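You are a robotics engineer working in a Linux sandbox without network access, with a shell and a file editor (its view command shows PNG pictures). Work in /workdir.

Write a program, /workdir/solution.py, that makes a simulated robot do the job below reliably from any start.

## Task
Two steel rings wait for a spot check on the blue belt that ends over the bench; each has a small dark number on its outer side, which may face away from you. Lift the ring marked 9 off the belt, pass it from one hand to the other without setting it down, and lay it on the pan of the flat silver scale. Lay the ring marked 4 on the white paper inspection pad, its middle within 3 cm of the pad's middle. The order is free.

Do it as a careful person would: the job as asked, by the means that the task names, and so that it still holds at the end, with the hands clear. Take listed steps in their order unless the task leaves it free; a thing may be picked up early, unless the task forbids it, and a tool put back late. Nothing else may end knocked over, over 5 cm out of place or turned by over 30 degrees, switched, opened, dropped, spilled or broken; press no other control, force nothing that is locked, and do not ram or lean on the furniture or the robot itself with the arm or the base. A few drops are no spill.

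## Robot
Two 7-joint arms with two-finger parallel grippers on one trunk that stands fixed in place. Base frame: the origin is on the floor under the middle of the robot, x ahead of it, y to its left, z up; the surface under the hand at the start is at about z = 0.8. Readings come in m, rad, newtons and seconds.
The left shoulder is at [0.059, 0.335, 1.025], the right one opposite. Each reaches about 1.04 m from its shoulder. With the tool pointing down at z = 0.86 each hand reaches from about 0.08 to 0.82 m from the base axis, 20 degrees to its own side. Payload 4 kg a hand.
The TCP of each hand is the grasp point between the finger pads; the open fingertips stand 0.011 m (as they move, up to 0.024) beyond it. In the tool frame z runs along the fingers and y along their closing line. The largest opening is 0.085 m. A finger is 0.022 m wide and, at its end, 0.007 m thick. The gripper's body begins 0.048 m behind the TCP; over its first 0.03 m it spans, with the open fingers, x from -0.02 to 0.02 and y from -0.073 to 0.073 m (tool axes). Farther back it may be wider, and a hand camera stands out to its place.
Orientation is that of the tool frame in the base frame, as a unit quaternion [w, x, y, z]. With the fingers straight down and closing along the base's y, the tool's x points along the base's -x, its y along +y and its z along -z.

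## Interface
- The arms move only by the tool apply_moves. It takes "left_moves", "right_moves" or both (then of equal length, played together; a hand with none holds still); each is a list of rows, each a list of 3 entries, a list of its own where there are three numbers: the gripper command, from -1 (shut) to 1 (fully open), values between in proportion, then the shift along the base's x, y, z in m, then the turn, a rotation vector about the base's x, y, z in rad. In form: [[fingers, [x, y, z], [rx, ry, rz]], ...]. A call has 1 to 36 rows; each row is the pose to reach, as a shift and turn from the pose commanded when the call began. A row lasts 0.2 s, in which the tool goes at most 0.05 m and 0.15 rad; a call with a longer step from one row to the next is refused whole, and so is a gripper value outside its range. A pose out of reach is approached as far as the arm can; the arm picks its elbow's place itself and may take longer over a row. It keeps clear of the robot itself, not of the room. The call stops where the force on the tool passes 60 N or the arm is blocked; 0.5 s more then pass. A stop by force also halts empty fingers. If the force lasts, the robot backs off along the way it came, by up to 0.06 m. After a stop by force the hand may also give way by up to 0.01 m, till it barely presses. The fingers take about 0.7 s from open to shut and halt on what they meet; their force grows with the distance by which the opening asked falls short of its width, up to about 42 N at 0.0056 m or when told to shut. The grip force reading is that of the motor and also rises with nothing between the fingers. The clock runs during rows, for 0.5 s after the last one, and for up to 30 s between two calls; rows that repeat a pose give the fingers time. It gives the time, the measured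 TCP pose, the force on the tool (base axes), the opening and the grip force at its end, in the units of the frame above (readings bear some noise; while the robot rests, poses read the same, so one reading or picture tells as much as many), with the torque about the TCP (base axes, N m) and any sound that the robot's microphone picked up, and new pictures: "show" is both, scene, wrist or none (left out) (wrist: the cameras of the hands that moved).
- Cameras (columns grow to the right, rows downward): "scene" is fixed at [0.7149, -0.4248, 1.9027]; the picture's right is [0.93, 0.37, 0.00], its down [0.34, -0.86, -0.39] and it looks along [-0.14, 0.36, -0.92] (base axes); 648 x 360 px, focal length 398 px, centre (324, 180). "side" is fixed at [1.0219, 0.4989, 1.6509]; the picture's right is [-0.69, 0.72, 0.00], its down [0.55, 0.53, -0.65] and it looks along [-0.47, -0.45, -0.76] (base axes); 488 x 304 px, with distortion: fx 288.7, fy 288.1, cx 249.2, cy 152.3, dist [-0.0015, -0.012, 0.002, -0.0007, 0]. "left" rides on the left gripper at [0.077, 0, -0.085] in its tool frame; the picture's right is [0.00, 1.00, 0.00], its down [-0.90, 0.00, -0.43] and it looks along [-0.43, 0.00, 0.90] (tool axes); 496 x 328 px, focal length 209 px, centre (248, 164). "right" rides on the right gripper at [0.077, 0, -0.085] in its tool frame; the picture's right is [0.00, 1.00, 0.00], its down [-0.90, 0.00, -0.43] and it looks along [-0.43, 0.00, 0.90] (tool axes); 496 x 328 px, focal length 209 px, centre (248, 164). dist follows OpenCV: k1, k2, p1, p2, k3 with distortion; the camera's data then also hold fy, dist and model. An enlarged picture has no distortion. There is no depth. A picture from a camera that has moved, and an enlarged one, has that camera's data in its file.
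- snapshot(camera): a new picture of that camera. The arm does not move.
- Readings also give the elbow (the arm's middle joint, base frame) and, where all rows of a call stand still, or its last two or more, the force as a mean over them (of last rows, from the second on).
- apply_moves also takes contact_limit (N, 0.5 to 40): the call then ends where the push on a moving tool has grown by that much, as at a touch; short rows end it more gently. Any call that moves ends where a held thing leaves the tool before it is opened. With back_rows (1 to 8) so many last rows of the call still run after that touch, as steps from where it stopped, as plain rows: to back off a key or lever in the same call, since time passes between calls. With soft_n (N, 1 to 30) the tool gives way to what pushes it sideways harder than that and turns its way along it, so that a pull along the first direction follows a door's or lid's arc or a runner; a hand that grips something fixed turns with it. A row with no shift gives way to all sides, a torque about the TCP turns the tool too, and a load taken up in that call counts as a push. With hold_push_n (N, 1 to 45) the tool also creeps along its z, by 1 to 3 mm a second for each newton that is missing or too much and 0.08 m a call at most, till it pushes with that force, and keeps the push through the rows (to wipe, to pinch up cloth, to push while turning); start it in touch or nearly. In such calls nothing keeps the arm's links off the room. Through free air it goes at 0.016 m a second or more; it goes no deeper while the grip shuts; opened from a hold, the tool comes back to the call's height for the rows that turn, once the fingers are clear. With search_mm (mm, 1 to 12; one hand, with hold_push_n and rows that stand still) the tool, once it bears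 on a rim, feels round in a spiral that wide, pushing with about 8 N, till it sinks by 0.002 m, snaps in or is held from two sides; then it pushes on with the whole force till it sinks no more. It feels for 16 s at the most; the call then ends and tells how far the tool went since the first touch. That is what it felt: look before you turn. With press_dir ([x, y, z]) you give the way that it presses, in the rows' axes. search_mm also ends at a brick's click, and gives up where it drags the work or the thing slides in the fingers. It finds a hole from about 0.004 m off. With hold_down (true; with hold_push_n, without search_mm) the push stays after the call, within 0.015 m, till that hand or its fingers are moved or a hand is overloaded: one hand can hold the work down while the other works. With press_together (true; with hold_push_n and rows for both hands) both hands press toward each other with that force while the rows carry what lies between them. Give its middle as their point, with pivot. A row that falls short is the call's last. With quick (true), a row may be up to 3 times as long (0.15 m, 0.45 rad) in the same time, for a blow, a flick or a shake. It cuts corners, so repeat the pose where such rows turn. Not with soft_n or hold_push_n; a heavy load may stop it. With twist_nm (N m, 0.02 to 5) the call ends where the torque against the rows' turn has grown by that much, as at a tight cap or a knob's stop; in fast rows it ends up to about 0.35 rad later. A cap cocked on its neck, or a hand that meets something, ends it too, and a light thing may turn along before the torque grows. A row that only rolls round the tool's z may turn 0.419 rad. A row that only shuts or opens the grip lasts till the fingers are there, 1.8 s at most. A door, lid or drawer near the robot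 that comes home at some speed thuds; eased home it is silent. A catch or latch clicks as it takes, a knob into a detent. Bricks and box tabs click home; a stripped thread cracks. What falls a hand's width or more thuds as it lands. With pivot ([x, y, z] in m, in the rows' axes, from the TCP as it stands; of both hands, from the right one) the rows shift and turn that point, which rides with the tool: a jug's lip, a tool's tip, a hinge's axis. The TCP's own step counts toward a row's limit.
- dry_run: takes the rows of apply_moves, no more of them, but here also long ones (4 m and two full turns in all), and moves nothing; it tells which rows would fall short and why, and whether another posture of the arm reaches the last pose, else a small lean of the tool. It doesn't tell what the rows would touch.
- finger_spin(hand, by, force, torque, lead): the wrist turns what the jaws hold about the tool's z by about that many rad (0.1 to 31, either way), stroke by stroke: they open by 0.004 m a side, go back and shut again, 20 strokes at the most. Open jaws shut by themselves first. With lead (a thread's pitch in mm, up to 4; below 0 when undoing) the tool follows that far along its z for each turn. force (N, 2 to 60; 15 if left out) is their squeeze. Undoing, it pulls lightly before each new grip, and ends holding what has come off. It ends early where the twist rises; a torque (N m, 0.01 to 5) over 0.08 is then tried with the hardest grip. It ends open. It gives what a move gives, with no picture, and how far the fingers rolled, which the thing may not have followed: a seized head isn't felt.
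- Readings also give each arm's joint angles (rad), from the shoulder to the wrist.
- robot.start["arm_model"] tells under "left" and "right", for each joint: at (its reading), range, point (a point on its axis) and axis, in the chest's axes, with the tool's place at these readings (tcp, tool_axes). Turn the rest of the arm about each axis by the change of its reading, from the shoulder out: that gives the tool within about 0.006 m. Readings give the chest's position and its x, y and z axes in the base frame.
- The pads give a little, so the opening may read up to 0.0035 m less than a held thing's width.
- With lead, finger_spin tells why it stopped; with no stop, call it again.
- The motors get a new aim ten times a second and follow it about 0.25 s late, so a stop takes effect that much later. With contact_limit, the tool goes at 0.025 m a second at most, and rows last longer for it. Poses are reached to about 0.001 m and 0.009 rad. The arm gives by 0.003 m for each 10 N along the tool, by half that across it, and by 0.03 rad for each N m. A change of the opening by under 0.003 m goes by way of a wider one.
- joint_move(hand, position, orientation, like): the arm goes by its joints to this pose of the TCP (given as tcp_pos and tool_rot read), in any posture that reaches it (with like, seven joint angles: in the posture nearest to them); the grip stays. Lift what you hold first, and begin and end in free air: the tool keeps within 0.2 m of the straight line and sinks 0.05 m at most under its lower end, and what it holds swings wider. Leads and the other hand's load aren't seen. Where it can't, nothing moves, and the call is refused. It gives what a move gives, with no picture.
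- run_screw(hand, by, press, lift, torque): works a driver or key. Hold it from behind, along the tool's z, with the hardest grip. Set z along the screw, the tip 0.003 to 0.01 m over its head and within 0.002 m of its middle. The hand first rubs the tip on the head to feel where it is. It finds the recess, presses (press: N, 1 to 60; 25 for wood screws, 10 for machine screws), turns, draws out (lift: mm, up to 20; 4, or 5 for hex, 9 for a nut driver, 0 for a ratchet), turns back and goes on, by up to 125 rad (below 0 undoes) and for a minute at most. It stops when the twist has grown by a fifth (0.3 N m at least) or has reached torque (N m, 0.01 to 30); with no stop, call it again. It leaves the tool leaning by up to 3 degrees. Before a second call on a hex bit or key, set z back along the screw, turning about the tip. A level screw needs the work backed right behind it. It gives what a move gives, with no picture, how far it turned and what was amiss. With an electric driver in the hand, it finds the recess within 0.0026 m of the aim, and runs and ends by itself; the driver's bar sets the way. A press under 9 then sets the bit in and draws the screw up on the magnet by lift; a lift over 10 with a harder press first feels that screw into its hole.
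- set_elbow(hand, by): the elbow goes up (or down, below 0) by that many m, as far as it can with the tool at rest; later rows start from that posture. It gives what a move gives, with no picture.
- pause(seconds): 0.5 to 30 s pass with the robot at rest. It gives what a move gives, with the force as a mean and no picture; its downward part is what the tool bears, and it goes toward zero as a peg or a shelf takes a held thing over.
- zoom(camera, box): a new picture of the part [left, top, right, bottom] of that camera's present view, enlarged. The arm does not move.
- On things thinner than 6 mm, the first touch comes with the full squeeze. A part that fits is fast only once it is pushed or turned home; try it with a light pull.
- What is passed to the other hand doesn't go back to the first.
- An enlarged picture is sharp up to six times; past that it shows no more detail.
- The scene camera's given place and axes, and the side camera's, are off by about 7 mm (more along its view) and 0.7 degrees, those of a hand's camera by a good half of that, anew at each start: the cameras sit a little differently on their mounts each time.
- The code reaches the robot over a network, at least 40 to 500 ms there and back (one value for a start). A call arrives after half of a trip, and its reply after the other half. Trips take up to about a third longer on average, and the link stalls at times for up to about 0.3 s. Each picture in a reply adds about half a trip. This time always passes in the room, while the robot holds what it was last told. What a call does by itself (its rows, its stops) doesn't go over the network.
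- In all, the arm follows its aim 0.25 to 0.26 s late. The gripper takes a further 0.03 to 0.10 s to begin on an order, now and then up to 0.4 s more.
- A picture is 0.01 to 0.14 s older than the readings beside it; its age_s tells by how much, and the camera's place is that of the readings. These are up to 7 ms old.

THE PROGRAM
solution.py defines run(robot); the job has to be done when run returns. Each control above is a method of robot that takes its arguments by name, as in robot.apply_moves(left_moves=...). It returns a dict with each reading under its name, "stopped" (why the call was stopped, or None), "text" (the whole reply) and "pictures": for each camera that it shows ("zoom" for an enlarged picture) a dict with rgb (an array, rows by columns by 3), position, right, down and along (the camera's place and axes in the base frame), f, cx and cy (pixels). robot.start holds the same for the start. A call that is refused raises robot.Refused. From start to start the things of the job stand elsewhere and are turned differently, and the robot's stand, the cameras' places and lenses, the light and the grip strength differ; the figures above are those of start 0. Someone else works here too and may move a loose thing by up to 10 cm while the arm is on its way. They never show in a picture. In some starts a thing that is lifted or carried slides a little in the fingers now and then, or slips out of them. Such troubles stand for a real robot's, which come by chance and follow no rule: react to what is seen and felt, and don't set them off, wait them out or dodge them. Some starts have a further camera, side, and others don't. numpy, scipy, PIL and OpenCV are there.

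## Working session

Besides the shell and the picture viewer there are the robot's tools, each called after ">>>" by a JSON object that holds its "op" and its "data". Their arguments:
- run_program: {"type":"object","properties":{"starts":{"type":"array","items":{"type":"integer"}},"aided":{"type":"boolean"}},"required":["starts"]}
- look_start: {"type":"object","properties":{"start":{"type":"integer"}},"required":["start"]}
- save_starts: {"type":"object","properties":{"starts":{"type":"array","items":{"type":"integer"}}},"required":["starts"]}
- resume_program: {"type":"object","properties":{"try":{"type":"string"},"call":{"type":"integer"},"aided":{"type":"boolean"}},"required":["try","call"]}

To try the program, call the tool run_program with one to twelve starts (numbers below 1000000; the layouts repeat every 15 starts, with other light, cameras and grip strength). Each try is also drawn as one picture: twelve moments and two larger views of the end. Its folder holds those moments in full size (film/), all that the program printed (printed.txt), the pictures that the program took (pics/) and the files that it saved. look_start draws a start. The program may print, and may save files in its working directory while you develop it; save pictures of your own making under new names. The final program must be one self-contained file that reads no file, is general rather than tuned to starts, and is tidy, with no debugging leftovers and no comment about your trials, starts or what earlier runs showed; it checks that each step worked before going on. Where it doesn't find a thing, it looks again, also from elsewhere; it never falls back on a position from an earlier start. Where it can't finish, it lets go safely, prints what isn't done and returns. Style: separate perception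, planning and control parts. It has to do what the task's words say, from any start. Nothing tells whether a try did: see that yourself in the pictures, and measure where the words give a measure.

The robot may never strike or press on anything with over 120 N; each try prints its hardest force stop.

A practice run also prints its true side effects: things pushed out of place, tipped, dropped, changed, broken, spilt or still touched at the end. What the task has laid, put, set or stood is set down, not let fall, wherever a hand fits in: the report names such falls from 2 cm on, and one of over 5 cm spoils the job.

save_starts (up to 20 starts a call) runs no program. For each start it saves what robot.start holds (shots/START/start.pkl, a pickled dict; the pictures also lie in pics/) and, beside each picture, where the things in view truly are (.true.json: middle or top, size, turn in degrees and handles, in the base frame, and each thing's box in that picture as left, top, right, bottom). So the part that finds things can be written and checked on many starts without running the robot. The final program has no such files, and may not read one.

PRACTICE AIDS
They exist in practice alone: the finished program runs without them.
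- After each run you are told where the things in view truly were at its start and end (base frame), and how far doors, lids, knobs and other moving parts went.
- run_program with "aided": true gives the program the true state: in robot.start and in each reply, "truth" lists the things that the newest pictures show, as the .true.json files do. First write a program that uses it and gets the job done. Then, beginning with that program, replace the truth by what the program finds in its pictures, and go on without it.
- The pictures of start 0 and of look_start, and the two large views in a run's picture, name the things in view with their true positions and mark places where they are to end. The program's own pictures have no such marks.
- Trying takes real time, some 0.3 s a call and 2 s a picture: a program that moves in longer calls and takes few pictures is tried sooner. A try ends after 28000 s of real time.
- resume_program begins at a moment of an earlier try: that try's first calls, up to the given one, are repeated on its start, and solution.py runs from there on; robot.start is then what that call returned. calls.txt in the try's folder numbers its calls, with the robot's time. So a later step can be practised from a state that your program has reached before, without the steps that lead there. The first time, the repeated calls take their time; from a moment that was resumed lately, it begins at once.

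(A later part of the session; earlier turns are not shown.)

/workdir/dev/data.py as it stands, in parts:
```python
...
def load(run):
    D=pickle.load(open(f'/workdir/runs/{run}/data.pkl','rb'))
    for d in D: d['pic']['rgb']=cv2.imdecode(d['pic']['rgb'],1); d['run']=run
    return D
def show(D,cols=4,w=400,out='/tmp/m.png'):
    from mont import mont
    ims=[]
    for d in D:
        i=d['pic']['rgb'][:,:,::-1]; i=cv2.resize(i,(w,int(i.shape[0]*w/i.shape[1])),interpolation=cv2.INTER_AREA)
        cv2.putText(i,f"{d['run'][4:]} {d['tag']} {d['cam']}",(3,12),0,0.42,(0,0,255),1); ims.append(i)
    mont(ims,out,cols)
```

```bash
cd /workdir; cat src/0_head.py dev/plan0.py dev/collect.py
```

```text
"""Spot check of two numbered steel rings.

The left hand reads the numbers and takes the rings off the belt across their outer diameter.
It lays ring 4 on the inspection pad and holds ring 9 out to the right hand, which pinches its
wall and lays it on the scale. Lengths are in metres, headings and tilts in degrees.
"""
import itertools
from dataclasses import dataclass

import cv2
import numpy as np
from scipy import ndimage
from scipy.optimize import least_squares
from scipy.spatial import cKDTree
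from scipy.spatial.transform import Rotation

UP = np.array([0.0, 0.0, 1.0])

RING_RADIUS = 0.040
RING_HEIGHT = 0.026
BENCH_Z = 0.80
BELT_RISE = 0.08
BELT_WIDTH = 0.12
FULL_OPENING = 0.085
FINGER_HALF_WIDTH = 0.011


class Failure(Exception):
    """A step that could not be brought to its end."""


@dataclass(frozen=True)
class Pose:
    """A place and the axes there (columns of R)."""
    p: np.ndarray
    R: np.ndarray

    def shifted(self, shift):
        return Pose(self.p + shift, self.R)

    def raised(self, height):
        return self.shifted(height * UP)

    def backed(self, distance):
        return self.shifted(-distance * self.R[:, 2])

    def outward(self, points):
        """Points given in this frame, in the frame that it is given in."""
        return self.p + np.asarray(points) @ self.R.T

    def inward(self, points):
        return (np.asarray(points) - self.p) @ self.R

    def times(self, other):
        return Pose(self.outward(other.p), self.R @ other.R)

    def inverse(self):
        return Pose(-self.p @ self.R, self.R.T)

    def way_to(self, other):
        """Shift and rotation vector that lead to the other pose."""
        return other.p - self.p, Rotation.from_matrix(other.R @ self.R.T).as_rotvec()


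def turn(vector):
    return Rotation.from_rotvec(vector).as_matrix()


def bearing(degrees):
    """Level unit vectors that point the given way."""
    angle = np.radians(degrees)
    return np.stack([np.cos(angle), np.sin(angle), np.zeros_like(angle)], -1)


def heading_of(vector):
    return float(np.degrees(np.arctan2(vector[1], vector[0])))


def yawed(degrees):
    return turn(np.radians(degrees) * UP)


def tool_axes(heading, tilt):
    """Fingers tilted from straight down toward the heading, closing level, camera on top."""
    return yawed(heading) @ turn([0.0, -np.radians(tilt), 0.0]) @ np.diag([1.0, -1.0, -1.0])


def level_distance(a, b):
    return float(np.linalg.norm((np.asarray(a) - b)[:2]))


def steps_between(start, poses, stride, swing):
    """Poses that lead through the given ones in steps of at most that length and angle."""
    steps = []
    for goal in poses:
        shift, rotation = start.way_to(goal)
        count = int(max(1, np.ceil(np.linalg.norm(shift) / stride), np.ceil(np.linalg.norm(rotation) / swing)))
        steps += [Pose(start.p + shift * k / count, turn(rotation * k / count) @ start.R)
                  for k in range(1, count + 1)]
        start = goal
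    return steps


class ArmModel:
    """Kinematics of one arm, to foresee joint limits and a sinking elbow."""
    NEUTRAL = np.array([0.0, 0.6, 0.0, 1.6, 0.0, 0.5, 0.0])
    LIMIT_MARGIN = 0.06

    def __init__(self, start, side):
        model = start["arm_model"][side]
        chest = Pose(np.array(start["chest position"]), np.array(start["chest axes"]).T)
        self.reference = np.array(model["at"])
        self.low, self.high = np.array(model["range"]).T
        self.points = chest.outward(model["point"])
        self.axes = np.array(model["axis"]) @ chest.R.T
        self.tool = chest.times(Pose(np.array(model["tcp"]), np.array(model["tool_axes"]).T))

    def _forward(self, joints):
        """The tool's pose, and a point and the direction of each joint's axis."""
        turns = Rotation.from_rotvec(self.axes * (joints - self.reference)[:, None]).as_matrix()
        link, points, axes = Pose(np.zeros(3), np.eye(3)), [], []
        for point, axis, rotation in zip(self.points, self.axes, turns):
            points.append(link.outward(point))
            axes.append(link.R @ axis)
            link = link.times(Pose(point - rotation @ point, rotation))
        return link.times(self.tool), np.array(points), np.array(axes)

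    def _step(self, joints, goal, easing):
        """One least-squares step toward the goal; easing raises the elbow and centres the joints."""
        tool, points, axes = self._forward(joints)
        shift, rotation = tool.way_to(goal)
        error = np.r_[shift, 0.3 * rotation]
        jacobian = np.vstack([np.cross(axes, tool.p - points).T, 0.3 * axes.T])
        inverse = jacobian.T @ np.linalg.inv(jacobian @ jacobian.T + 1e-4 * np.eye(6))
        wish = -0.3 * ((2 * joints - self.low - self.high) / (self.high - self.low)) ** 7
        wish[:3] += 1.5 * np.cross(axes[:3], points[3] - points[:3])[:, 2]
        change = inverse @ error + easing * (wish - inverse @ (jacobian @ wish))
        return np.clip(joints + change / max(1.0, np.abs(change).max() / 0.3), self.low, self.high)

    def _sound(self, joints, goal):
        tool, points, _ = self._forward(joints)
        shift, rotation = tool.way_to(goal)
        return (np.linalg.norm(shift) < 0.003 and np.linalg.norm(rotation) < 0.02
                and min((joints - self.low).min(), (self.high - joints).min()) > self.LIMIT_MARGIN
                and points[3, 2] > points[1, 2] + 0.02)

    def posture(self, goal):
        """Joint angles for the pose with the elbow up, or None."""
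        wrist = goal.backed(np.linalg.norm(self.tool.p - self.points[5])).p
        if not 0.25 < np.linalg.norm(wrist - self.points[1]) < 0.735:
            return None
        joints = self.NEUTRAL
        for easing in [0.4] * 40 + [0.0] * 6:
            joints = self._step(joints, goal, easing)
        return joints if self._sound(joints, goal) else None

    def follow(self, joints, poses):
        """Joint angles after straight moves through the poses, or None where they do not get there."""
        joints = np.array(joints)
        for goal in steps_between(self._forward(joints)[0], poses, 0.03, 0.12):
            for easing in (0.0, 0.0, 0.0):
                joints = self._step(joints, goal, easing)
            if not self._sound(joints, goal):
                return None
        return joints


def tip_reach(opening):
    """How far the fingertips stand beyond the TCP."""
    return 0.024 - 0.013 * (opening / FULL_OPENING) ** 2.2


def box_points(x, y, z, spacing=0.005):
    lines = [np.linspace(low, high, int((high - low) / spacing) + 2) for low, high in (x, y, z)]
    return np.stack(np.meshgrid(*lines), -1).reshape(-1, 3)


def hand_points(opening):
    """Points that fill fingers, linkage, palm, wrist and cameras, in the tool's frame."""
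    tip, inner = tip_reach(opening), opening / 2
    finger = [box_points((-0.011, 0.011), (inner, inner + 0.008), (tip - 0.02, tip)),
              box_points((-0.011, 0.011), (inner, inner + 0.013), (tip - 0.04, tip - 0.02))]
    for y, z in np.linspace((inner + 0.03, tip - 0.043), (0.072, -0.068 - 0.24 * opening), 10):
        finger.append(box_points((-0.0175, 0.0175), (y - 0.02, y), (z - 0.002, z + 0.002)))
    finger = np.vstack(finger)
    wrist = [0.04 * bearing(np.arange(0.0, 360.0, 10.0)) - depth * UP for depth in np.arange(0.095, 0.3, 0.008)]
    return np.vstack([finger, finger * [1, -1, 1], *wrist,
                      box_points((-0.02, 0.02), (-0.02, 0.02), (-0.066, -0.048)),
                      box_points((-0.03, 0.03), (-0.042, 0.042), (-0.095, -0.066)),
                      box_points((-0.06, -0.03), (-0.021, 0.021), (-0.115, -0.076)),
                      box_points((0.066, 0.102), (-0.015, 0.015), (-0.114, -0.079)),
                      box_points((0.038, 0.076), (-0.046, 0.046), (-0.166, -0.14))])


def span_grip(heading, tilt):
    """Tool pose, in a ring's frame, that takes it across its outer diameter."""
    angle = np.radians(tilt)
    corner = tip_reach(2 * RING_RADIUS) * np.cos(angle) + FINGER_HALF_WIDTH * np.sin(angle)
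    place = (0.005 + corner - RING_HEIGHT / 2) * UP - 0.005 * np.sin(angle) * bearing(heading)
    return Pose(place, tool_axes(heading, tilt))


def wall_grip(heading, tilt):
    """Tool pose, in a ring's frame, that pinches the wall on the right of the heading."""
    angle = np.radians(tilt)
    corner = tip_reach(0.015) * np.cos(angle) + FINGER_HALF_WIDTH * np.sin(angle)
    place = ((0.006 + corner - RING_HEIGHT / 2) * UP + 0.033 * bearing(heading - 90)
             - PINCH_BACK * np.sin(angle) * bearing(heading))
    return Pose(place, tool_axes(heading, tilt))
PINCH_BACK=0.012

class Hand:
    """One arm with its gripper."""
    def __init__(self, robot, side, readings):
        self.robot, self.side, self.readings = robot, side, readings
        self.model = ArmModel(robot.start, side)
        self.fingers = 1.0
        self.aim = self.pose

    def read(self, name):
        return np.array(self.readings[f"{self.side}_{name}"])

    @property
    def pose(self):
        return Pose(self.read("tcp_pos"), Rotation.from_quat(np.roll(self.read("tool_rot"), -1)).as_matrix())

    def _note(self, reply, goal):
        self.readings.update(reply)
        shift, rotation = self.pose.way_to(goal)
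        arrived = not reply["stopped"] and np.linalg.norm(shift) < 0.008 and np.linalg.norm(rotation) < 0.05
        self.aim = goal if arrived else self.pose
        print(' ',self.side,'t',reply['time'],goal.p.round(3),'err',(shift*1000).round(1),round(np.linalg.norm(rotation),3),'q',self.read('joint angles').round(2),'el',self.read('elbow')[2],'w',self.read('width'),'F',self.read('force'),'M',self.read('moment'),reply['stopped'] or '', [l for l in reply['text'].split('\n') if 'sound' in l or 'hear' in l] or '')
        return arrived

    def _play(self, steps, **options):
        rows = [[self.fingers, *(part.tolist() for part in self.aim.way_to(step))] for step in steps]
        return self._note(self.robot.apply_moves(**{f"{self.side}_moves": rows}, **options), steps[-1])

    def glide(self, *poses, stride=0.04, **options):
        steps = steps_between(self.aim, poses, stride, 3 * stride)
        steps.append(steps[-1])
        return all(self._play(steps[k:k + 24], **options) for k in range(0, len(steps), 24))

    def reach(self, goal):
        followed = self.model.follow(self.read("joint angles"), [goal])
        joints = self.model.posture(goal)
        print('   followed',None if followed is None else followed.round(2),'canon',None if joints is None else joints.round(2))
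        if followed is not None and (joints is None or np.abs(followed-joints).max()<0.7):
            return self.glide(goal)
        if joints is None:
            print('no posture'); return False
        try:
            print('joint move')
            reply = self.robot.joint_move(hand=self.side, position=goal.p.tolist(), like=joints.tolist(),
                                          orientation=np.roll(Rotation.from_matrix(goal.R).as_quat(), 1).tolist())
        except self.robot.Refused as e:
            print('refused',e); return False
        return self._note(reply, goal)

    def settle(self, goal):
        for _ in range(3):
            shift, rotation = self.pose.way_to(goal)
            if np.linalg.norm(shift)<0.0007: break
            self._play([Pose(self.aim.p+shift, self.aim.R)]*2)
            print('      settled',(self.pose.way_to(goal)[0]*1000).round(1))

    def open_to(self, opening):
        self.fingers = 2 * opening / FULL_OPENING - 1
        self._play([self.aim] * 3)
import pickle
np.set_printoptions(suppress=True,linewidth=200)
CAM=np.array([0.077,0,-0.085])
def run(robot):
    rd=dict(robot.start); L=Hand(robot,'left',rd); R=Hand(robot,'right',rd); H={'left':L,'right':R}
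    P0=robot.start['pictures']; data=[]
    cp=lambda p:Pose(p['position'],np.c_[p['right'],p['down'],p['along']])
    mount={s:H[s].pose.inverse().times(cp(P0[s])) for s in H}
    known={}
    def pix(c,pose,X):
        d=pose.inward(X); p=P0[c]; return np.array([p['cx']+p['f']*d[0]/d[2],p['cy']+p['f']*d[1]/d[2]]),d[2]
    def keep(tag,c,r,key):
        p=r['pictures'][key]; p=dict(p); p['rgb']=cv2.imencode('.png',p['rgb'])[1]
        data.append(dict(tag=tag,cam=c,pic=p,truth=r['truth'],tool={s:(H[s].pose.p,H[s].pose.R) for s in H},width={s:H[s].read('width') for s in H}))
        for t in r['truth']:
            if t['name'] in('inspection pad','bench scale pan'):
                c_=np.array(t.get('centre',t.get('top')))
                if t['name'] in known and np.linalg.norm(known[t['name']]-c_)>0.003: print('MOVED',t['name'],known[t['name']],c_,'at',tag)
                known[t['name']]=c_
        return r
    def snap(tag,c): return keep(tag,c,robot.snapshot(camera=c),c)
    def zoom(tag,c,X,rad):
        pose=H[c].pose.times(mount[c]) if c in H else cp(P0[c])
        uv,z=pix(c,pose,X); h,w=P0[c]['rgb'].shape[:2]
        if z<0 or not(0<uv[0]<w and 0<uv[1]<h): return None
        hh=min(h/2,max(h/12,P0[c]['f']*rad/z*np.linalg.norm(pose.inward(X))/z)); hw=hh*w/h
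        u,v=np.clip(uv[0],hw,w-hw),np.clip(uv[1],hh,h-hh)
        return keep(tag,c,robot.zoom(camera=c,box=[int(u-hw),int(v-hh),int(u+hw),int(v+hh)]),'zoom')
    def ringat(r,X):
        ts=[t for t in r['truth'] if t['name']=='steel ring']
        if not ts: return None
        t=min(ts,key=lambda t:np.linalg.norm(t['centre']-X)); return t
    rings=[np.array(t['centre']) for t in sorted([t for t in robot.start['truth'] if t['name']=='steel ring' and abs(t['centre'][2]-0.893)<0.005 and 0.15<t['centre'][1]<0.42 and t['centre'][0]<1.15],key=lambda t:t['centre'][0])]
    try:
        for c in ('scene','side'):
            if c in P0:
                for k in (0,1): zoom(f'fixed{k}',c,rings[k],0.06)
        R.reach(Pose(np.array([0.42,-0.30,1.08]),tool_axes(70,25))); snap('scale','right'); zoom('fingers','right',R.pose.p,0.042)
        L.reach(Pose(np.array([0.40,0.15,1.06]),tool_axes(-80,25))); snap('pad','left'); zoom('fingers','left',L.pose.p,0.042)
        L.reach(Pose(np.array([0.66,0.29,1.22]),tool_axes(0,35))); snap('survey','left')
        for k in (0,1): zoom(f'survey{k}','left',rings[k],0.06)
        for azs in ((-70,-85,-100,-115),(180,160,-160,140),(70,85,100,115)):
            goal=None
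            for az in azs:
                C=rings[0]+0.20*bearing(float(az))+0.18*UP; best=[]
                for hd,tl in itertools.product((0,-25,25,-50,50,-75),(25,35,45,55,65)):
                    A=tool_axes(hd,tl); g=Pose(C-A@CAM,A); uv,z=pix('left',g.times(mount['left']),rings[0]); m=209*0.055/z
                    if m<uv[0]<496-m and m<uv[1]<200-m: best.append((abs(hd)+abs(tl-40),len(best),g))
                for _,_,g in sorted(best):
                    if L.model.posture(g) is not None: goal=g; break
                if goal: break
            print('view',az,goal is not None)
            if goal and L.reach(goal):
                for k in (0,1):
                    r=zoom(f'view{az}_{k}','left',rings[k],0.06)
                    t=r and ringat(r,rings[k])
                    if t and 0.003<np.linalg.norm(t['centre']-rings[k])<0.105: print('MOVED ring',k,rings[k],t); rings[k]=np.array(t['centre'])
        for k in (0,1):
            for attempt in range(3):
                for hd,tl in ((0,53 if rings[k][0]<0.97 else 56),(-15,53),(15,53),(-25,53),(25,53),(0,57),(0,61)):
                    g=Pose(rings[k],np.eye(3)).times(span_grip(hd,tl))
                    if L.model.posture(g) is not None and L.model.posture(g.raised(0.05)) is not None: break
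                if rings[k][0]<0.6: hd=25 if rings[k][1]>0.28 and L.model.posture(Pose(rings[k],np.eye(3)).times(span_grip(25,53))) is not None else hd; g=Pose(rings[k],np.eye(3)).times(span_grip(hd,tl))
                print('grasp',k,hd,tl)
                L.reach(g.raised(0.09)); L.glide(g.raised(0.04))
                snap(f'hoverfull{k}','left')
                r=zoom(f'hover{k}','left',rings[k],0.06); t=ringat(robot.snapshot(camera='scene'),rings[k])
                t=ringat(r,rings[k]) or t
                if np.linalg.norm(t['centre']-rings[k])<0.002: break
                print('MOVED ring',k,rings[k],t); rings[k]=np.array(t['centre'])
            L.glide(g.raised(0.027),stride=0.01); L.settle(g.raised(0.027))
            if not L.glide(L.aim.raised(-0.027),contact_limit=5): L.glide(g.raised(0.06)); return
            print('grasp err',(L.pose.way_to(g)[0]*1000).round(1))
            L.open_to(0.0); L.glide(g.raised(0.045).backed(0.02 if rings[k][0]>0.9 else 0),stride=0.01)
            r=zoom('held','left',L.pose.p,0.06); print('held',ringat(r,L.pose.p))
            end=known.get('bench scale pan',[0.408])[0]+0.103
            at=lambda x,y,z,h:Pose(np.array([x,y,z]),np.eye(3)).times(span_grip(h,tl))
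            y0=rings[k][1]
            path=[at(0.66,y0,0.938,-20)] if rings[k][0]>0.68 else []
            path+=[at(end-0.06,y0,0.938,-70),at(end-0.09,0.08,0.91,-80)]
            print('follow',L.model.follow(L.read('joint angles'),path))
            ok=L.glide(*path,stride=0.03)
            if 'thud' in rd['text']: print('THUD')
            r=zoom('held','left',L.pose.p,0.06); t=ringat(r,L.pose.p); print('held',t)
            if not ok or L.read('width')<0.07:
                print('LOST',rd['text']); snap('lost','scene'); r=snap('lost','left'); print([t for t in r['truth'] if t['name']=='steel ring']); return
            C=np.array(t['centre'])
            if k==0:
                A=tool_axes(90,62); cam=C+0.17*bearing(-85.)+0.16*UP
                R.reach(Pose(cam-A@CAM,A)); zoom('inhand','right',C,0.06)
                g=Pose(C,np.eye(3)).times(wall_grip(50,28)); R.open_to(0.032)
                R.reach(g.backed(0.1)); R.glide(g.backed(0.045)); zoom('take','right',C,0.07)
                r=zoom('held','left',L.pose.p,0.06); t=ringat(r,L.pose.p); print('held',t)
                if L.read('width')<0.07: print('LOST'); return
                C=np.array(t['centre']); g=Pose(C,np.eye(3)).times(wall_grip(50,28)); R.glide(g.backed(0.032),stride=0.01); R.settle(g.backed(0.032))
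                if not R.glide(R.aim.backed(-0.032),contact_limit=5): return
                print('take err',(R.pose.way_to(g)[0]*1000).round(1))
                R.open_to(0.0); print('   left F',L.read('force'),L.read('moment')); L.open_to(0.085); L.glide(L.aim.backed(0.05),stride=0.01); L.glide(L.aim.shifted([0,0.1,0.1]))
                r=zoom('rheld','right',C,0.06); t=ringat(r,C); print('rheld',t,'shift',(np.array(t['centre'])-C)@yawed(50)); print('INHAND',((np.array(t['centre'])-R.pose.p)@yawed(50)).round(4),'planned',((C-g.p)@yawed(50)).round(4))
                pan=known['bench scale pan']; at=lambda h:Pose(known['bench scale pan']+(0.013+h)*UP,np.eye(3)).times(wall_grip(70,28))
                ok=R.glide(at(0.08),stride=0.03); snap('scaleheld','right')
                r=zoom('rheld','right',R.pose.p+0.033*bearing(160.),0.06); print('rheld',ringat(r,R.pose.p))
                if not ok or R.read('width')<0.005:
                    print('LOST',rd['text']); snap('lost','scene'); r=snap('lost','right'); print([t for t in r['truth'] if t['name']=='steel ring']); return
                R.glide(at(0.025),stride=0.02); R.glide(at(-0.008),contact_limit=4); R.open_to(0.032); R.glide(R.aim.raised(0.05),stride=0.02); R.open_to(0.085)
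                R.glide(at(0.17)); snap('scaledone','right'); zoom('laid','right',pan+0.013*UP,0.06)
            else:
                pad=known['inspection pad']
                at=lambda h,back=0:Pose(known['inspection pad']+(0.018+h)*UP-back*bearing(-80.),np.eye(3)).times(span_grip(-80,tl))
                ok=L.glide(at(0.12,0.08),stride=0.03); snap('padheld','left')
                ok=ok and L.glide(at(0.03),stride=0.03); snap('padlow','left')
                if not ok or L.read('width')<0.07:
                    print('LOST',rd['text']); snap('lost','scene'); r=snap('lost','left'); print([t for t in r['truth'] if t['name']=='steel ring']); return
                L.glide(at(-0.008),contact_limit=4); L.open_to(0.085); L.glide(L.aim.raised(0.05),stride=0.015)
                L.glide(at(0.14,0.04)); snap('paddone','left'); zoom('laid','left',pad+0.018*UP,0.06)
                snap('end','scene'); zoom('laid','scene',pad+0.018*UP,0.06); zoom('laid','scene',known['bench scale pan']+0.013*UP,0.06)
    finally:
        pickle.dump(data,open('data.pkl','wb'))
```

```bash
cd /workdir; ls runs/007_start0 runs/007_start0/* | head -40; cut -c1-260 runs/007_start0/printed.txt | head -70
```

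```text
runs/007_start0/calls.txt
runs/007_start0/data.pkl
runs/007_start0/film.png
runs/007_start0/printed.txt
runs/007_start0/solution.py

runs/007_start0:
calls.txt
data.pkl
film
film.png
pics
printed.txt
solution.py

runs/007_start0/film:
00_0s.png
01_6s.png
02_14s.png
03_14s.png
04_22s.png
05_28s.png
06_34s.png
07_36s.png
08_40s.png
09_40s.png
10_45s.png
11_48s.png

runs/007_start0/pics:
000_left.json
000_left.png
000_right.json
000_right.png
000_scene.json
000_scene.png
000_side.json
000_side.png
001_zoom.json
001_zoom.png
   followed [ 0.13  0.05  0.45  1.79 -0.48  1.32  1.67] canon [-0.93  0.1  -0.7   1.76 -0.39  1.27  1.57]
joint move
  right t 5.8 [ 0.42 -0.3   1.08] err [ 0.4  0.3 -0.3] 0.005 q [-0.9   0.09 -0.67  1.77 -0.39  1.27  1.57] el 1.4424 w 0.0853 F [0.2 0.4 0.2] M [-0.03 -0.04  0.  ]  
   followed [-0.32  0.08 -0.51  1.84 -0.41  1.11  1.37] canon [-0.57  0.11 -0.8   1.83 -0.37  1.09  1.33]
  left t 10.3 [0.4  0.15 1.06] err [0.1 0.2 0.5] 0.001 q [-0.3   0.08 -0.5   1.84 -0.41  1.1   1.37] el 1.444 w 0.0852 F [-0.9 -0.6  0.9] M [-0.01 -0.01  0.04]  
   followed [-0.07  0.28 -0.24  1.15  0.17  1.11 -0.17] canon [ 0.12  0.27  0.04  1.16  0.04  1.1  -0.09]
  left t 14.2 [0.66 0.29 1.22] err [-0.6 -0.1  2.2] 0.004 q [-0.06  0.28 -0.22  1.16  0.15  1.1  -0.16] el 1.4306 w 0.0852 F [ 0.2 -0.1  0.9] M [-0.01  0.05  0.02]  
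view -100 True
   followed [ 0.62  0.86  0.05  0.99  0.56  1.02 -1.26] canon [ 0.7   0.86  0.24  1.    0.39  0.99 -1.18]
  left t 17.9 [0.733 0.055 0.959] err [ 1.9 -1.2  0.6] 0.003 q [ 0.62  0.85  0.04  1.01  0.57  1.02 -1.27] el 1.3023 w 0.0852 F [-0.5  0.   0.9] M [ 0.02 -0.01 -0.02]  
view 180 True
   followed [ 1.04  0.45  1.09  2.21  1.18 -0.3  -1.45] canon [ 0.6   0.31  0.47  2.2  -0.08 -0.11 -0.13]
joint move
  left t 22.4 [0.587 0.258 0.958] err [-0.   0.4  0.1] 0.004 q [ 0.63  0.32  0.5   2.2  -0.02 -0.12 -0.19] el 1.4244 w 0.0852 F [-0.2  0.  -0.2] M [ 0.02  0.   -0.01]  
view 70 True
   followed [-0.52  1.35 -1.39  0.3   0.64  1.36  1.11] canon [-0.46  1.24 -0.39  0.31 -0.38  1.35  1.29]
joint move
  left t 28.4 [0.853 0.442 0.958] err [ 0.  -0.2 -0.5] 0.003 q [-0.45  1.25 -0.34  0.29 -0.42  1.37  1.28] el 1.1602 w 0.0852 F [-0.3 -0.4  0. ] M [-0.01 -0.02 -0.01]  
grasp 0 0 53
   followed [ 0.26  0.58  0.18  1.68 -0.9  -0.05  0.75] canon [ 0.31  0.59  0.25  1.68  0.02 -0.03 -0.19]
joint move
  left t 34.2 [0.777 0.258 0.991] err [-0.4 -0.5 -0.5] 0.004 q [ 0.31  0.59  0.24  1.68 -0.09 -0.03 -0.07] el 1.3736 w 0.0852 F [-0.4  0.3  0.3] M [ 0.    0.03 -0.05]  
  left t 35.5 [0.777 0.258 0.941] err [ 0.5  0.3 -0.1] 0.004 q [ 0.31  0.67  0.25  1.73  0.01 -0.16 -0.19] el 1.3551 w 0.0852 F [-0.2  0.7  0.2] M [0.03 0.01 0.02]  
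MOVED ring 0 [0.781 0.258 0.893] {'name': 'steel ring', 'centre': [0.81, 0.377, 0.839], 'size': [0.08, 0.08, 0.026], 'yaw': -127.0, 'tilt': 126, 'foot_top_z': [0.789, 0.89]}
grasp 0 0 53
   followed [-0.15  0.72 -0.09  1.63  0.25 -0.12 -0.15] canon [-0.19  0.72 -0.14  1.62  0.05 -0.12  0.07]
  left t 38.1 [0.806 0.377 0.937] err [ 1.   0.8 -0.6] 0.004 q [-0.15  0.72 -0.09  1.63  0.25 -0.12 -0.14] el 1.3408 w 0.0852 F [-0.1  0.2 -0.1] M [0.   0.02 0.04]  
  left t 39.4 [0.806 0.377 0.887] err [-1.   0.3 -7.1] 0.014 q [-0.11  0.79 -0.03  1.66  0.22 -0.24 -0.13] el 1.3204 w 0.0855 F [-1.1  0.6  7.8] M [0.36 0.04 0.1 ]  
  left t 41.6 [0.806 0.377 0.874] err [ -3.   -3.8 -18.4] 0.037 q [-0.09  0.8   0.    1.66  0.2  -0.27 -0.12] el 1.319 w 0.0868 F [-3.5  3.  16.3] M [0.77 0.04 0.2 ]  
  left t 42.6 [0.806 0.377 0.874] err [ -2.9  -4.  -17.3] 0.032 q [-0.05  0.81  0.05  1.68  0.17 -0.32 -0.11] el 1.313 w 0.0868 F [-5.3  6.2 31.9] M [1.41 0.05 0.2 ]  
      settled [ -2.9  -4.  -17.3]
  left t 44.2 [0.806 0.377 0.874] err [ -3.2  -4.5 -16.1] 0.046 q [ 0.01  0.82  0.12  1.7   0.1  -0.37 -0.07] el 1.313 w 0.0862 F [-2.   0.   0.4] M [0.05 0.06 0.04] stopped in row 2 (left hand): the arm was blocked (hand on something outside); the commanded p
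      settled [ -3.2  -4.5 -16.1]
  left t 45.3 [0.806 0.377 0.874] err [ -4.   -3.9 -15.6] 0.024 q [ 0.02  0.83  0.13  1.71  0.09 -0.42 -0.07] el 1.3079 w 0.0869 F [-2.9  2.1 18.1] M [0.76 0.04 0.14]  
      settled [ -4.   -3.9 -15.6]
  left t 46.6 [0.81  0.381 0.863] err [ -0.2  -0.4 -26.7] 0.013 q [ 0.04  0.83  0.15  1.72  0.07 -0.43 -0.06] el 1.3061 w 0.0861 F [-2.2  0.6  3.8] M [0.14 0.03 0.13] stopped in row 1 (left hand): the force on the tool changed by as much as was asked; the comm
  left t 47.9 [0.806 0.377 0.907] err [0.7 0.4 0.6] 0.008 q [-0.15  0.77 -0.08  1.65  0.24 -0.2  -0.13] el 1.324 w 0.0849 F [ 0.1  0.5 -0.8] M [0.05 0.02 0.04]  
```

```bash
cd /workdir; grep -h -E "INHAND|take err|grasp err|left F|MOVED" runs/00[67]*/printed.txt | cut -c1-200; cat dev/data.py dev/io_.py; cat dev/mont.py
```

```text
MOVED ring 0 [0.686 0.303 0.893] {'name': 'steel ring', 'centre': [0.661, 0.285, 0.893], 'size': [0.08, 0.08, 0.026], 'yaw': 140.0, 'tilt': 0, 'foot_top_z': [0.88, 0.906]}
   left F [ 1.1 -3.7 -3.3] [0.11 0.03 0.6 ]
MOVED ring 0 [0.781 0.258 0.893] {'name': 'steel ring', 'centre': [0.81, 0.377, 0.839], 'size': [0.08, 0.08, 0.026], 'yaw': -127.0, 'tilt': 126, 'foot_top_z': [0.789, 0.89]}
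MOVED ring 0 [0.677 0.304 0.893] {'name': 'steel ring', 'centre': [0.666, 0.334, 0.893], 'size': [0.08, 0.08, 0.026], 'yaw': 44.0, 'tilt': 0, 'foot_top_z': [0.88, 0.906]}
grasp err [-1.   0.   1.2]
take err [-0.4  0.5  0.1]
   left F [ 0.3 -0.3 -3.8] [ 0.12  0.02 -0.03]
INHAND [ 0.0059  0.0331 -0.0194] planned [ 0.0056  0.033  -0.0191]
grasp err [-0.6  0.3 -1.2]
MOVED ring 0 [0.608 0.289 0.893] {'name': 'steel ring', 'centre': [0.605, 0.285, 0.893], 'size': [0.08, 0.08, 0.026], 'yaw': -18.0, 'tilt': 0, 'foot_top_z': [0.88, 0.906]}
grasp err [ 0.2 -0.8 -0.2]
take err [ 1.3 -1.5  0.5]
   left F [-1.3  2.2 -3.2] [ 0.02  0.09 -0.26]
INHAND [ 0.0061  0.0332 -0.0195] planned [ 0.0056  0.033  -0.0191]
grasp err [-0.1 -0.5  1.8]
MOVED ring 0 [0.813 0.263 0.893] {'name': 'steel ring', 'centre': [0.834, 0.271, 0.893], 'size': [0.08, 0.08, 0.026], 'yaw': -108.0, 'tilt': 0, 'foot_top_z': [0.88, 0.906]}
grasp err [ 0.1  0.1 -0.2]
take err [-0.5 -0.6  0.7]
   left F [ 1.3  0.7 -3.2] [ 0.06  0.12 -0.17]
INHAND [ 0.0059  0.033  -0.0186] planned [ 0.0056  0.033  -0.0191]
grasp err [ 0.3  0.4 -0.2]
grasp err [ 0.7 -0.3 -0.5]
take err [ 0.4 -0.3 -0.2]
   left F [-0.7  1.7 -4.7] [ 0.11  0.09 -0.08]
INHAND [ 0.0064  0.0329 -0.0196] planned [ 0.0056  0.033  -0.0191]
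grasp err [ 1.1 -0.3  0.1]
grasp err [1.8 0.7 1.9]
take err [-0.5  3.2  0.4]
   left F [ 0.3 -3.1 -3.2] [0.09 0.05 0.31]
INHAND [ 0.0061  0.0335 -0.0187] planned [ 0.0056  0.033  -0.0191]
grasp err [ 0.  -0.1 -1.1]
import pickle,cv2,numpy as np,glob
def load(run):
    D=pickle.load(open(f'/workdir/runs/{run}/data.pkl','rb'))
    for d in D: d['pic']['rgb']=cv2.imdecode(d['pic']['rgb'],1); d['run']=run
    return D
def show(D,cols=4,w=400,out='/tmp/m.png'):
    from mont import mont
    ims=[]
    for d in D:
        i=d['pic']['rgb'][:,:,::-1]; i=cv2.resize(i,(w,int(i.shape[0]*w/i.shape[1])),interpolation=cv2.INTER_AREA)
        cv2.putText(i,f"{d['run'][4:]} {d['tag']} {d['cam']}",(3,12),0,0.42,(0,0,255),1); ims.append(i)
    mont(ims,out,cols)
import json,cv2,numpy as np
def load(f):
    f=f[:-4] if f.endswith('.png') else f
    d=json.load(open(f+'.json')); d={k:(np.array(v) if isinstance(v,list) else v) for k,v in d.items()}
    d['rgb']=cv2.imread(f+'.png')[:,:,::-1].copy(); return d
def ray(p,u,v):
    d=p['along']+p['right']*(u-p['cx'])/p['f']+p['down']*(v-p['cy'])/p['f']; return d/np.linalg.norm(d)
def tri(obs):
    A=np.zeros((3,3));b=np.zeros(3)
    for p,u,v in obs:
        d=ray(p,u,v);M=np.eye(3)-np.outer(d,d);A+=M;b+=M@p['position']
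    return np.linalg.solve(A,b)
import sys,cv2,numpy as np,os
def mont(files,out,cols=2,w=None,label=True):
    ims=[cv2.imread(f) if isinstance(f,str) else f for f in files]
    if w: ims=[cv2.resize(i,(w,int(i.shape[0]*w/i.shape[1])),interpolation=cv2.INTER_AREA) for i in ims]
    W=max(i.shape[1] for i in ims);H=max(i.shape[0] for i in ims)
    rows=(len(ims)+cols-1)//cols
    M=np.zeros((rows*H,cols*W,3),np.uint8)
    for k,i in enumerate(ims):
        if i.ndim==2: i=cv2.cvtColor(i,cv2.COLOR_GRAY2BGR)
        i=i.copy()
        if label and isinstance(files[k],str): cv2.putText(i,os.path.basename(files[k])[:-4],(3,12),0,0.45,(0,0,255),1)
        M[k//cols*H:k//cols*H+i.shape[0],k%cols*W:k%cols*W+i.shape[1]]=i
    cv2.imwrite(out,M)
if __name__=='__main__':
    mont(sys.argv[3:],'/tmp/m.png',int(sys.argv[1]),int(sys.argv[2]) or None)
```

```bash
cd /workdir/dev; python3 -c "
from data import *
D=load('007_start0')
for d in D:
    print(d['tag'],d['cam'],[ (t['centre'],t['tilt']) for t in d['truth'] if t['name']=='steel ring' and t['centre'][1]<0.5 and t['centre'][0]<1.1])
"; cat ../runs/007_start0/calls.txt | cut -c1-150 | head -40; python3 mont.py 3 520 ../runs/007_start0/film/0[3-8]*
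```

```text
fixed0 scene [([0.928, 0.261, 0.893], 0), ([0.781, 0.258, 0.893], 0)]
fixed1 scene [([0.928, 0.261, 0.893], 0), ([0.781, 0.258, 0.893], 0)]
fixed0 side [([0.928, 0.261, 0.893], 0), ([0.781, 0.258, 0.893], 0)]
fixed1 side [([0.928, 0.261, 0.893], 0), ([0.781, 0.258, 0.893], 0)]
scale right [([0.928, 0.261, 0.893], 0), ([0.781, 0.258, 0.893], 0)]
fingers right [([0.928, 0.261, 0.893], 0), ([0.781, 0.258, 0.893], 0)]
pad left [([0.928, 0.261, 0.893], 0), ([0.781, 0.258, 0.893], 0)]
fingers left [([0.928, 0.261, 0.893], 0), ([0.781, 0.258, 0.893], 0)]
survey left [([0.928, 0.261, 0.893], 0), ([0.781, 0.258, 0.893], 0)]
survey0 left [([0.928, 0.261, 0.893], 0), ([0.781, 0.258, 0.893], 0)]
survey1 left [([0.928, 0.261, 0.893], 0), ([0.781, 0.258, 0.893], 0)]
view-100_0 left [([0.928, 0.261, 0.893], 0), ([0.781, 0.258, 0.893], 0)]
view180_0 left [([0.928, 0.261, 0.893], 0), ([0.781, 0.258, 0.893], 0)]
view70_0 left [([0.928, 0.261, 0.893], 0), ([0.81, 0.377, 0.839], 126)]
view70_1 left [([0.928, 0.261, 0.893], 0), ([0.81, 0.377, 0.839], 126)]
hoverfull0 left [([0.928, 0.261, 0.893], 0), ([0.81, 0.377, 0.839], 126)]
hover0 left [([0.928, 0.261, 0.893], 0), ([0.81, 0.377, 0.839], 126)]
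hoverfull0 left [([0.928, 0.261, 0.893], 0), ([0.81, 0.377, 0.839], 126)]
hover0 left [([0.928, 0.261, 0.893], 0), ([0.81, 0.377, 0.839], 126)]
1 0.1 s zoom
2 0.4 s zoom
3 0.7 s zoom
4 1.0 s zoom
5 5.8 s joint_move
6 6.0 s snapshot
7 6.3 s zoom
8 10.3 s apply_moves
9 10.5 s snapshot
10 10.8 s zoom
11 14.2 s apply_moves
12 14.3 s snapshot
13 14.6 s zoom
14 14.9 s zoom
15 17.9 s apply_moves
16 18.1 s zoom
17 22.4 s joint_move
18 22.6 s zoom
19 28.4 s joint_move
20 28.6 s zoom
21 28.8 s zoom
22 34.2 s joint_move
23 35.5 s apply_moves
24 35.7 s snapshot
25 36.0 s zoom
26 36.3 s snapshot
27 38.1 s apply_moves
28 39.4 s apply_moves
29 39.6 s snapshot
30 39.9 s zoom
31 40.2 s snapshot
32 41.6 s apply_moves
33 42.6 s apply_moves
34 44.2 s apply_moves
35 45.3 s apply_moves
36 46.6 s apply_moves
37 47.9 s apply_moves
```

View /tmp/m.png

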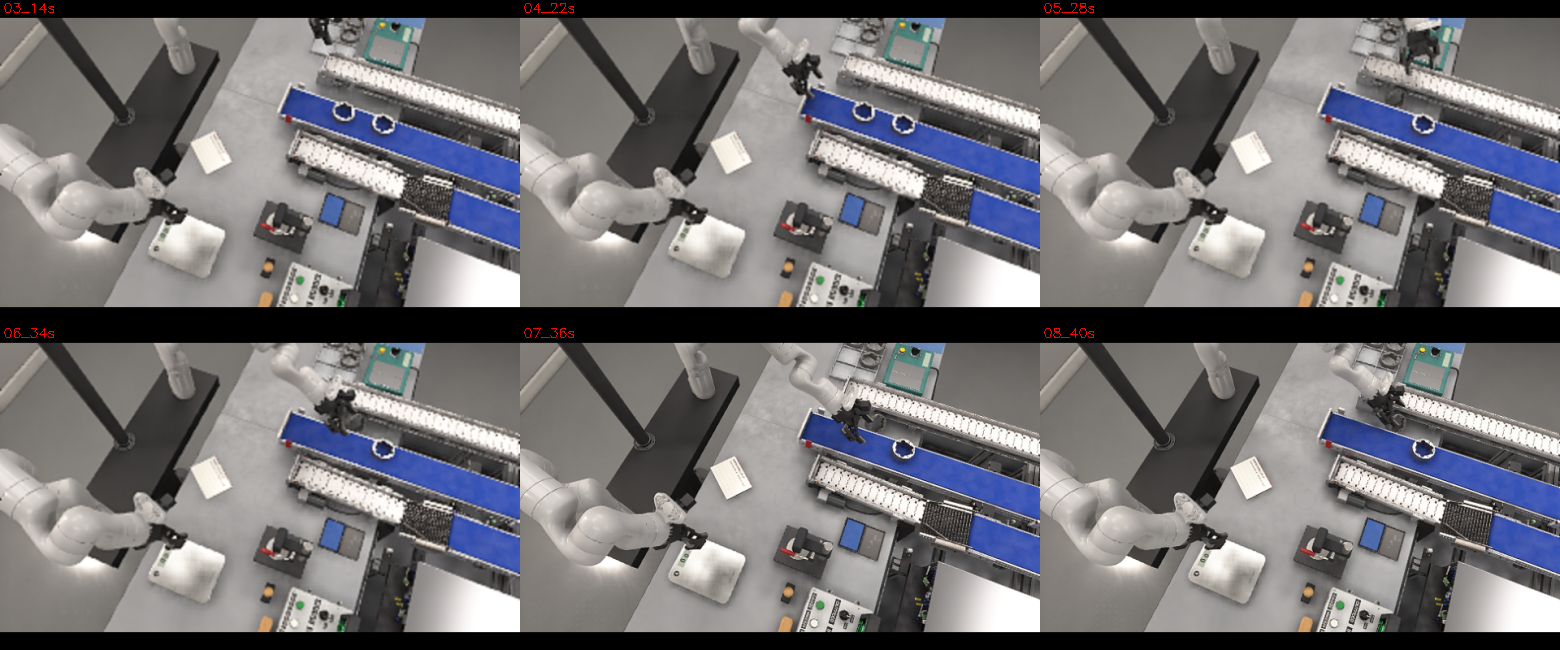

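```bash
cd /workdir/dev; python3 -c "
from data import *
D=load('007_start2')+load('007_start5')
S=[d for d in D if d['tag'] in('hover0','held','inhand','take','rheld','laid','survey0','fingers')]
print(len(S)); show(S[:16],4,400)
"
```

```text
34
```

View /tmp/m.png

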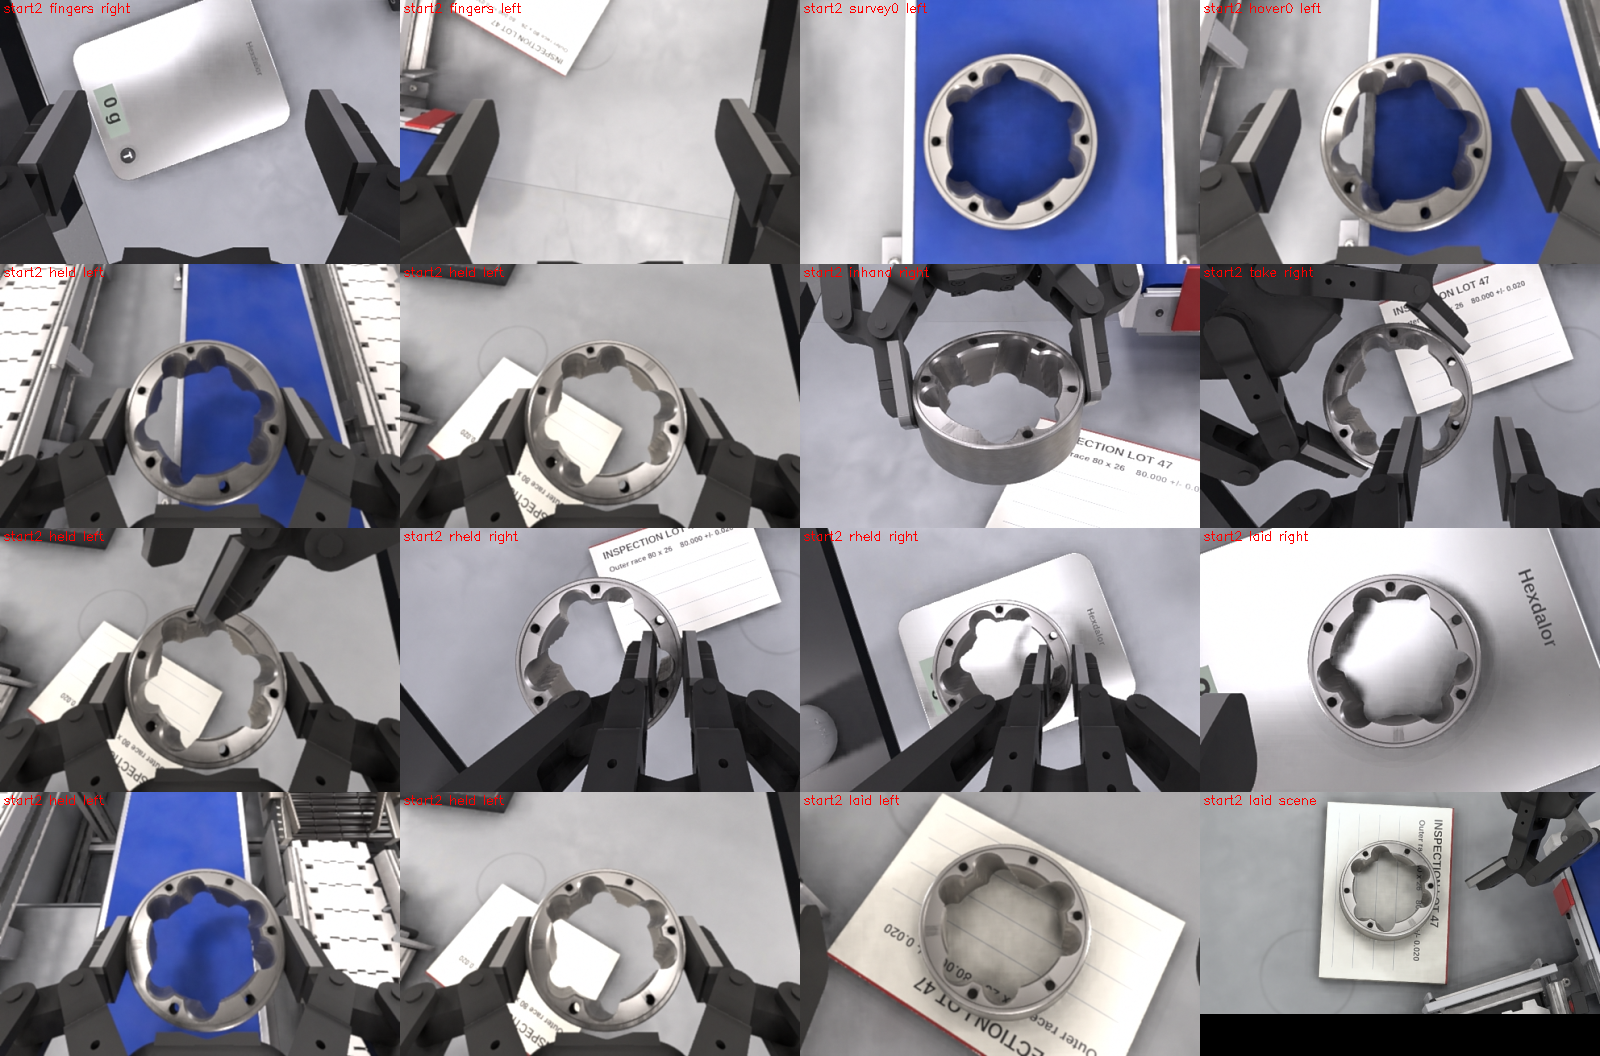

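```bash
cd /workdir/dev; python3 -c "
import pickle,numpy as np
np.set_printoptions(suppress=True,linewidth=200)
for s in range(20):
    S=pickle.load(open(f'../shots/{s}/start.pkl','rb'))
    print(s,' | '.join(f\"{c} {p['rgb'].shape[1]}x{p['rgb'].shape[0]} f{p['f']:.0f} {'D'+str(np.round(p['dist'][:2],3)) if 'dist' in p else ''}\" for c,p in S['pictures'].items() if c!='right'), np.round(S['left_tcp_pos'],2),np.round(S['right_tcp_pos'],2))
print(S['pictures']['left'].keys())
from data import *
for r in ('006_start1','007_start2','007_start3','007_start5'):
    D=load(r); last=None
    for d in D[:22]:
        c=sorted(t['centre'] for t in d['truth'] if t['name']=='steel ring' and t['centre'][1]<0.5 and t['centre'][0]<1.1)
        if last and len(c)==2 and c[0]!=last[1][0] and c[0][2]<0.9: print(r,last[0],last[2].round(2),'->',d['tag'],d['tool']['left'][0].round(2),last[1][0],c[0])
        if len(c)==2: last=(d['tag'],c,d['tool']['left'][0])
D=load('007_start0'); D1=load('006_start1')
show([d for d in D if d['tag']=='hover0']+[d for d in D1 if d['tag']=='lost'],4,400)
"
```

```text
0 scene 648x360 f398  | left 496x328 f209  | side 488x304 f289 D[-0.002 -0.012] [0.41 0.21 1.12] [ 0.36 -0.11  1.18]
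1 scene 648x360 f345  | left 496x328 f209  | side 488x304 f420 D[-0.002 -0.012] [0.41 0.22 1.17] [ 0.36 -0.1   1.18]
2 scene 648x360 f494  | left 496x328 f209  | side 488x304 f302 D[-0.002 -0.012] [0.41 0.21 1.09] [ 0.45 -0.11  1.12]
3 scene 648x360 f353  | left 496x328 f209  | side 488x304 f420 D[-0.002 -0.012] [0.39 0.24 1.17] [ 0.43 -0.15  1.09]
4 scene 648x360 f470  | left 496x328 f209  | side 488x304 f377 D[-0.002 -0.012] [0.38 0.25 1.15] [ 0.45 -0.1   1.13]
5 scene 648x360 f361  | left 496x328 f209  | side 488x304 f343 D[-0.002 -0.012] [0.29 0.59 1.13] [ 0.45 -0.11  1.12]
6 scene 648x360 f464  | left 496x328 f209  | side 488x304 f361 D[-0.002 -0.012] [0.47 0.28 1.1 ] [ 0.37 -0.06  1.13]
7 scene 648x360 f407  | left 496x328 f209  | side 488x304 f303 D[-0.002 -0.012] [0.36 0.28 1.18] [ 0.46 -0.06  1.11]
8 scene 648x360 f474  | left 496x328 f209  | side 488x304 f343 D[-0.002 -0.012] [0.44 0.32 1.08] [ 0.44 -0.12  1.09]
9 scene 648x360 f494  | left 496x328 f209  | side 488x304 f272 D[-0.002 -0.012] [0.41 0.21 1.16] [ 0.45 -0.08  1.06]
10 scene 648x360 f396  | left 496x328 f209  | side 488x304 f383 D[-0.002 -0.012] [0.4  0.23 1.14] [ 0.44 -0.13  1.11]
11 scene 648x360 f312  | left 496x328 f209  | side 488x304 f293 D[-0.002 -0.012] [0.29 0.59 1.15] [ 0.36 -0.1   1.15]
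12 scene 648x360 f342  | left 496x328 f209  | side 488x304 f324 D[-0.002 -0.012] [0.4  0.23 1.11] [ 0.37 -0.09  1.16]
13 scene 648x360 f302  | left 496x328 f209  | side 488x304 f371 D[-0.002 -0.012] [0.39 0.25 1.16] [ 0.37 -0.05  1.16]
14 scene 648x360 f368  | left 496x328 f209  | side 488x304 f346 D[-0.002 -0.012] [0.41 0.21 1.14] [ 0.35 -0.14  1.17]
15 scene 648x360 f430  | left 496x328 f209  | side 488x304 f350 D[-0.002 -0.012] [0.41 0.21 1.13] [ 0.43 -0.15  1.14]
16 scene 648x360 f277  | left 496x328 f209  | side 488x304 f374 D[-0.002 -0.012] [0.4  0.23 1.12] [ 0.42 -0.19  1.1 ]
17 scene 648x360 f312  | left 496x328 f209  | side 488x304 f377 D[-0.002 -0.012] [0.4  0.23 1.17] [ 0.35 -0.13  1.18]
18 scene 648x360 f408  | left 496x328 f209  | side 488x304 f316 D[-0.002 -0.012] [0.39 0.25 1.17] [ 0.45 -0.1   1.09]
19 scene 648x360 f342  | left 496x328 f209  | side 488x304 f313 D[-0.002 -0.012] [0.38 0.26 1.13] [ 0.37 -0.07  1.14]
dict_keys(['position', 'right', 'down', 'along', 'f', 'cx', 'cy', 'age_s', 'rgb'])
006_start1 view-70_1 [0.73 0.14 0.96] -> view180_0 [0.53 0.3  0.96] [0.686, 0.303, 0.893] [0.661, 0.285, 0.893]
006_start1 held [0.66 0.29 0.95] -> held [0.42 0.08 0.92] [0.663, 0.285, 0.936] [0.421, 0.072, 0.814]
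006_start1 held [0.42 0.08 0.92] -> take [0.42 0.08 0.92] [0.421, 0.072, 0.814] [0.421, 0.073, 0.813]
007_start2 view-70_0 [0.73 0.11 0.96] -> view180_0 [0.48 0.3  0.96] [0.677, 0.304, 0.893] [0.666, 0.334, 0.893]
007_start3 view70_0 [0.67 0.49 0.96] -> hoverfull0 [0.6  0.29 0.94] [0.608, 0.289, 0.893] [0.605, 0.285, 0.893]
007_start5 view180_0 [0.62 0.26 0.96] -> view85_0 [0.83 0.46 0.96] [0.813, 0.263, 0.893] [0.834, 0.271, 0.893]
```

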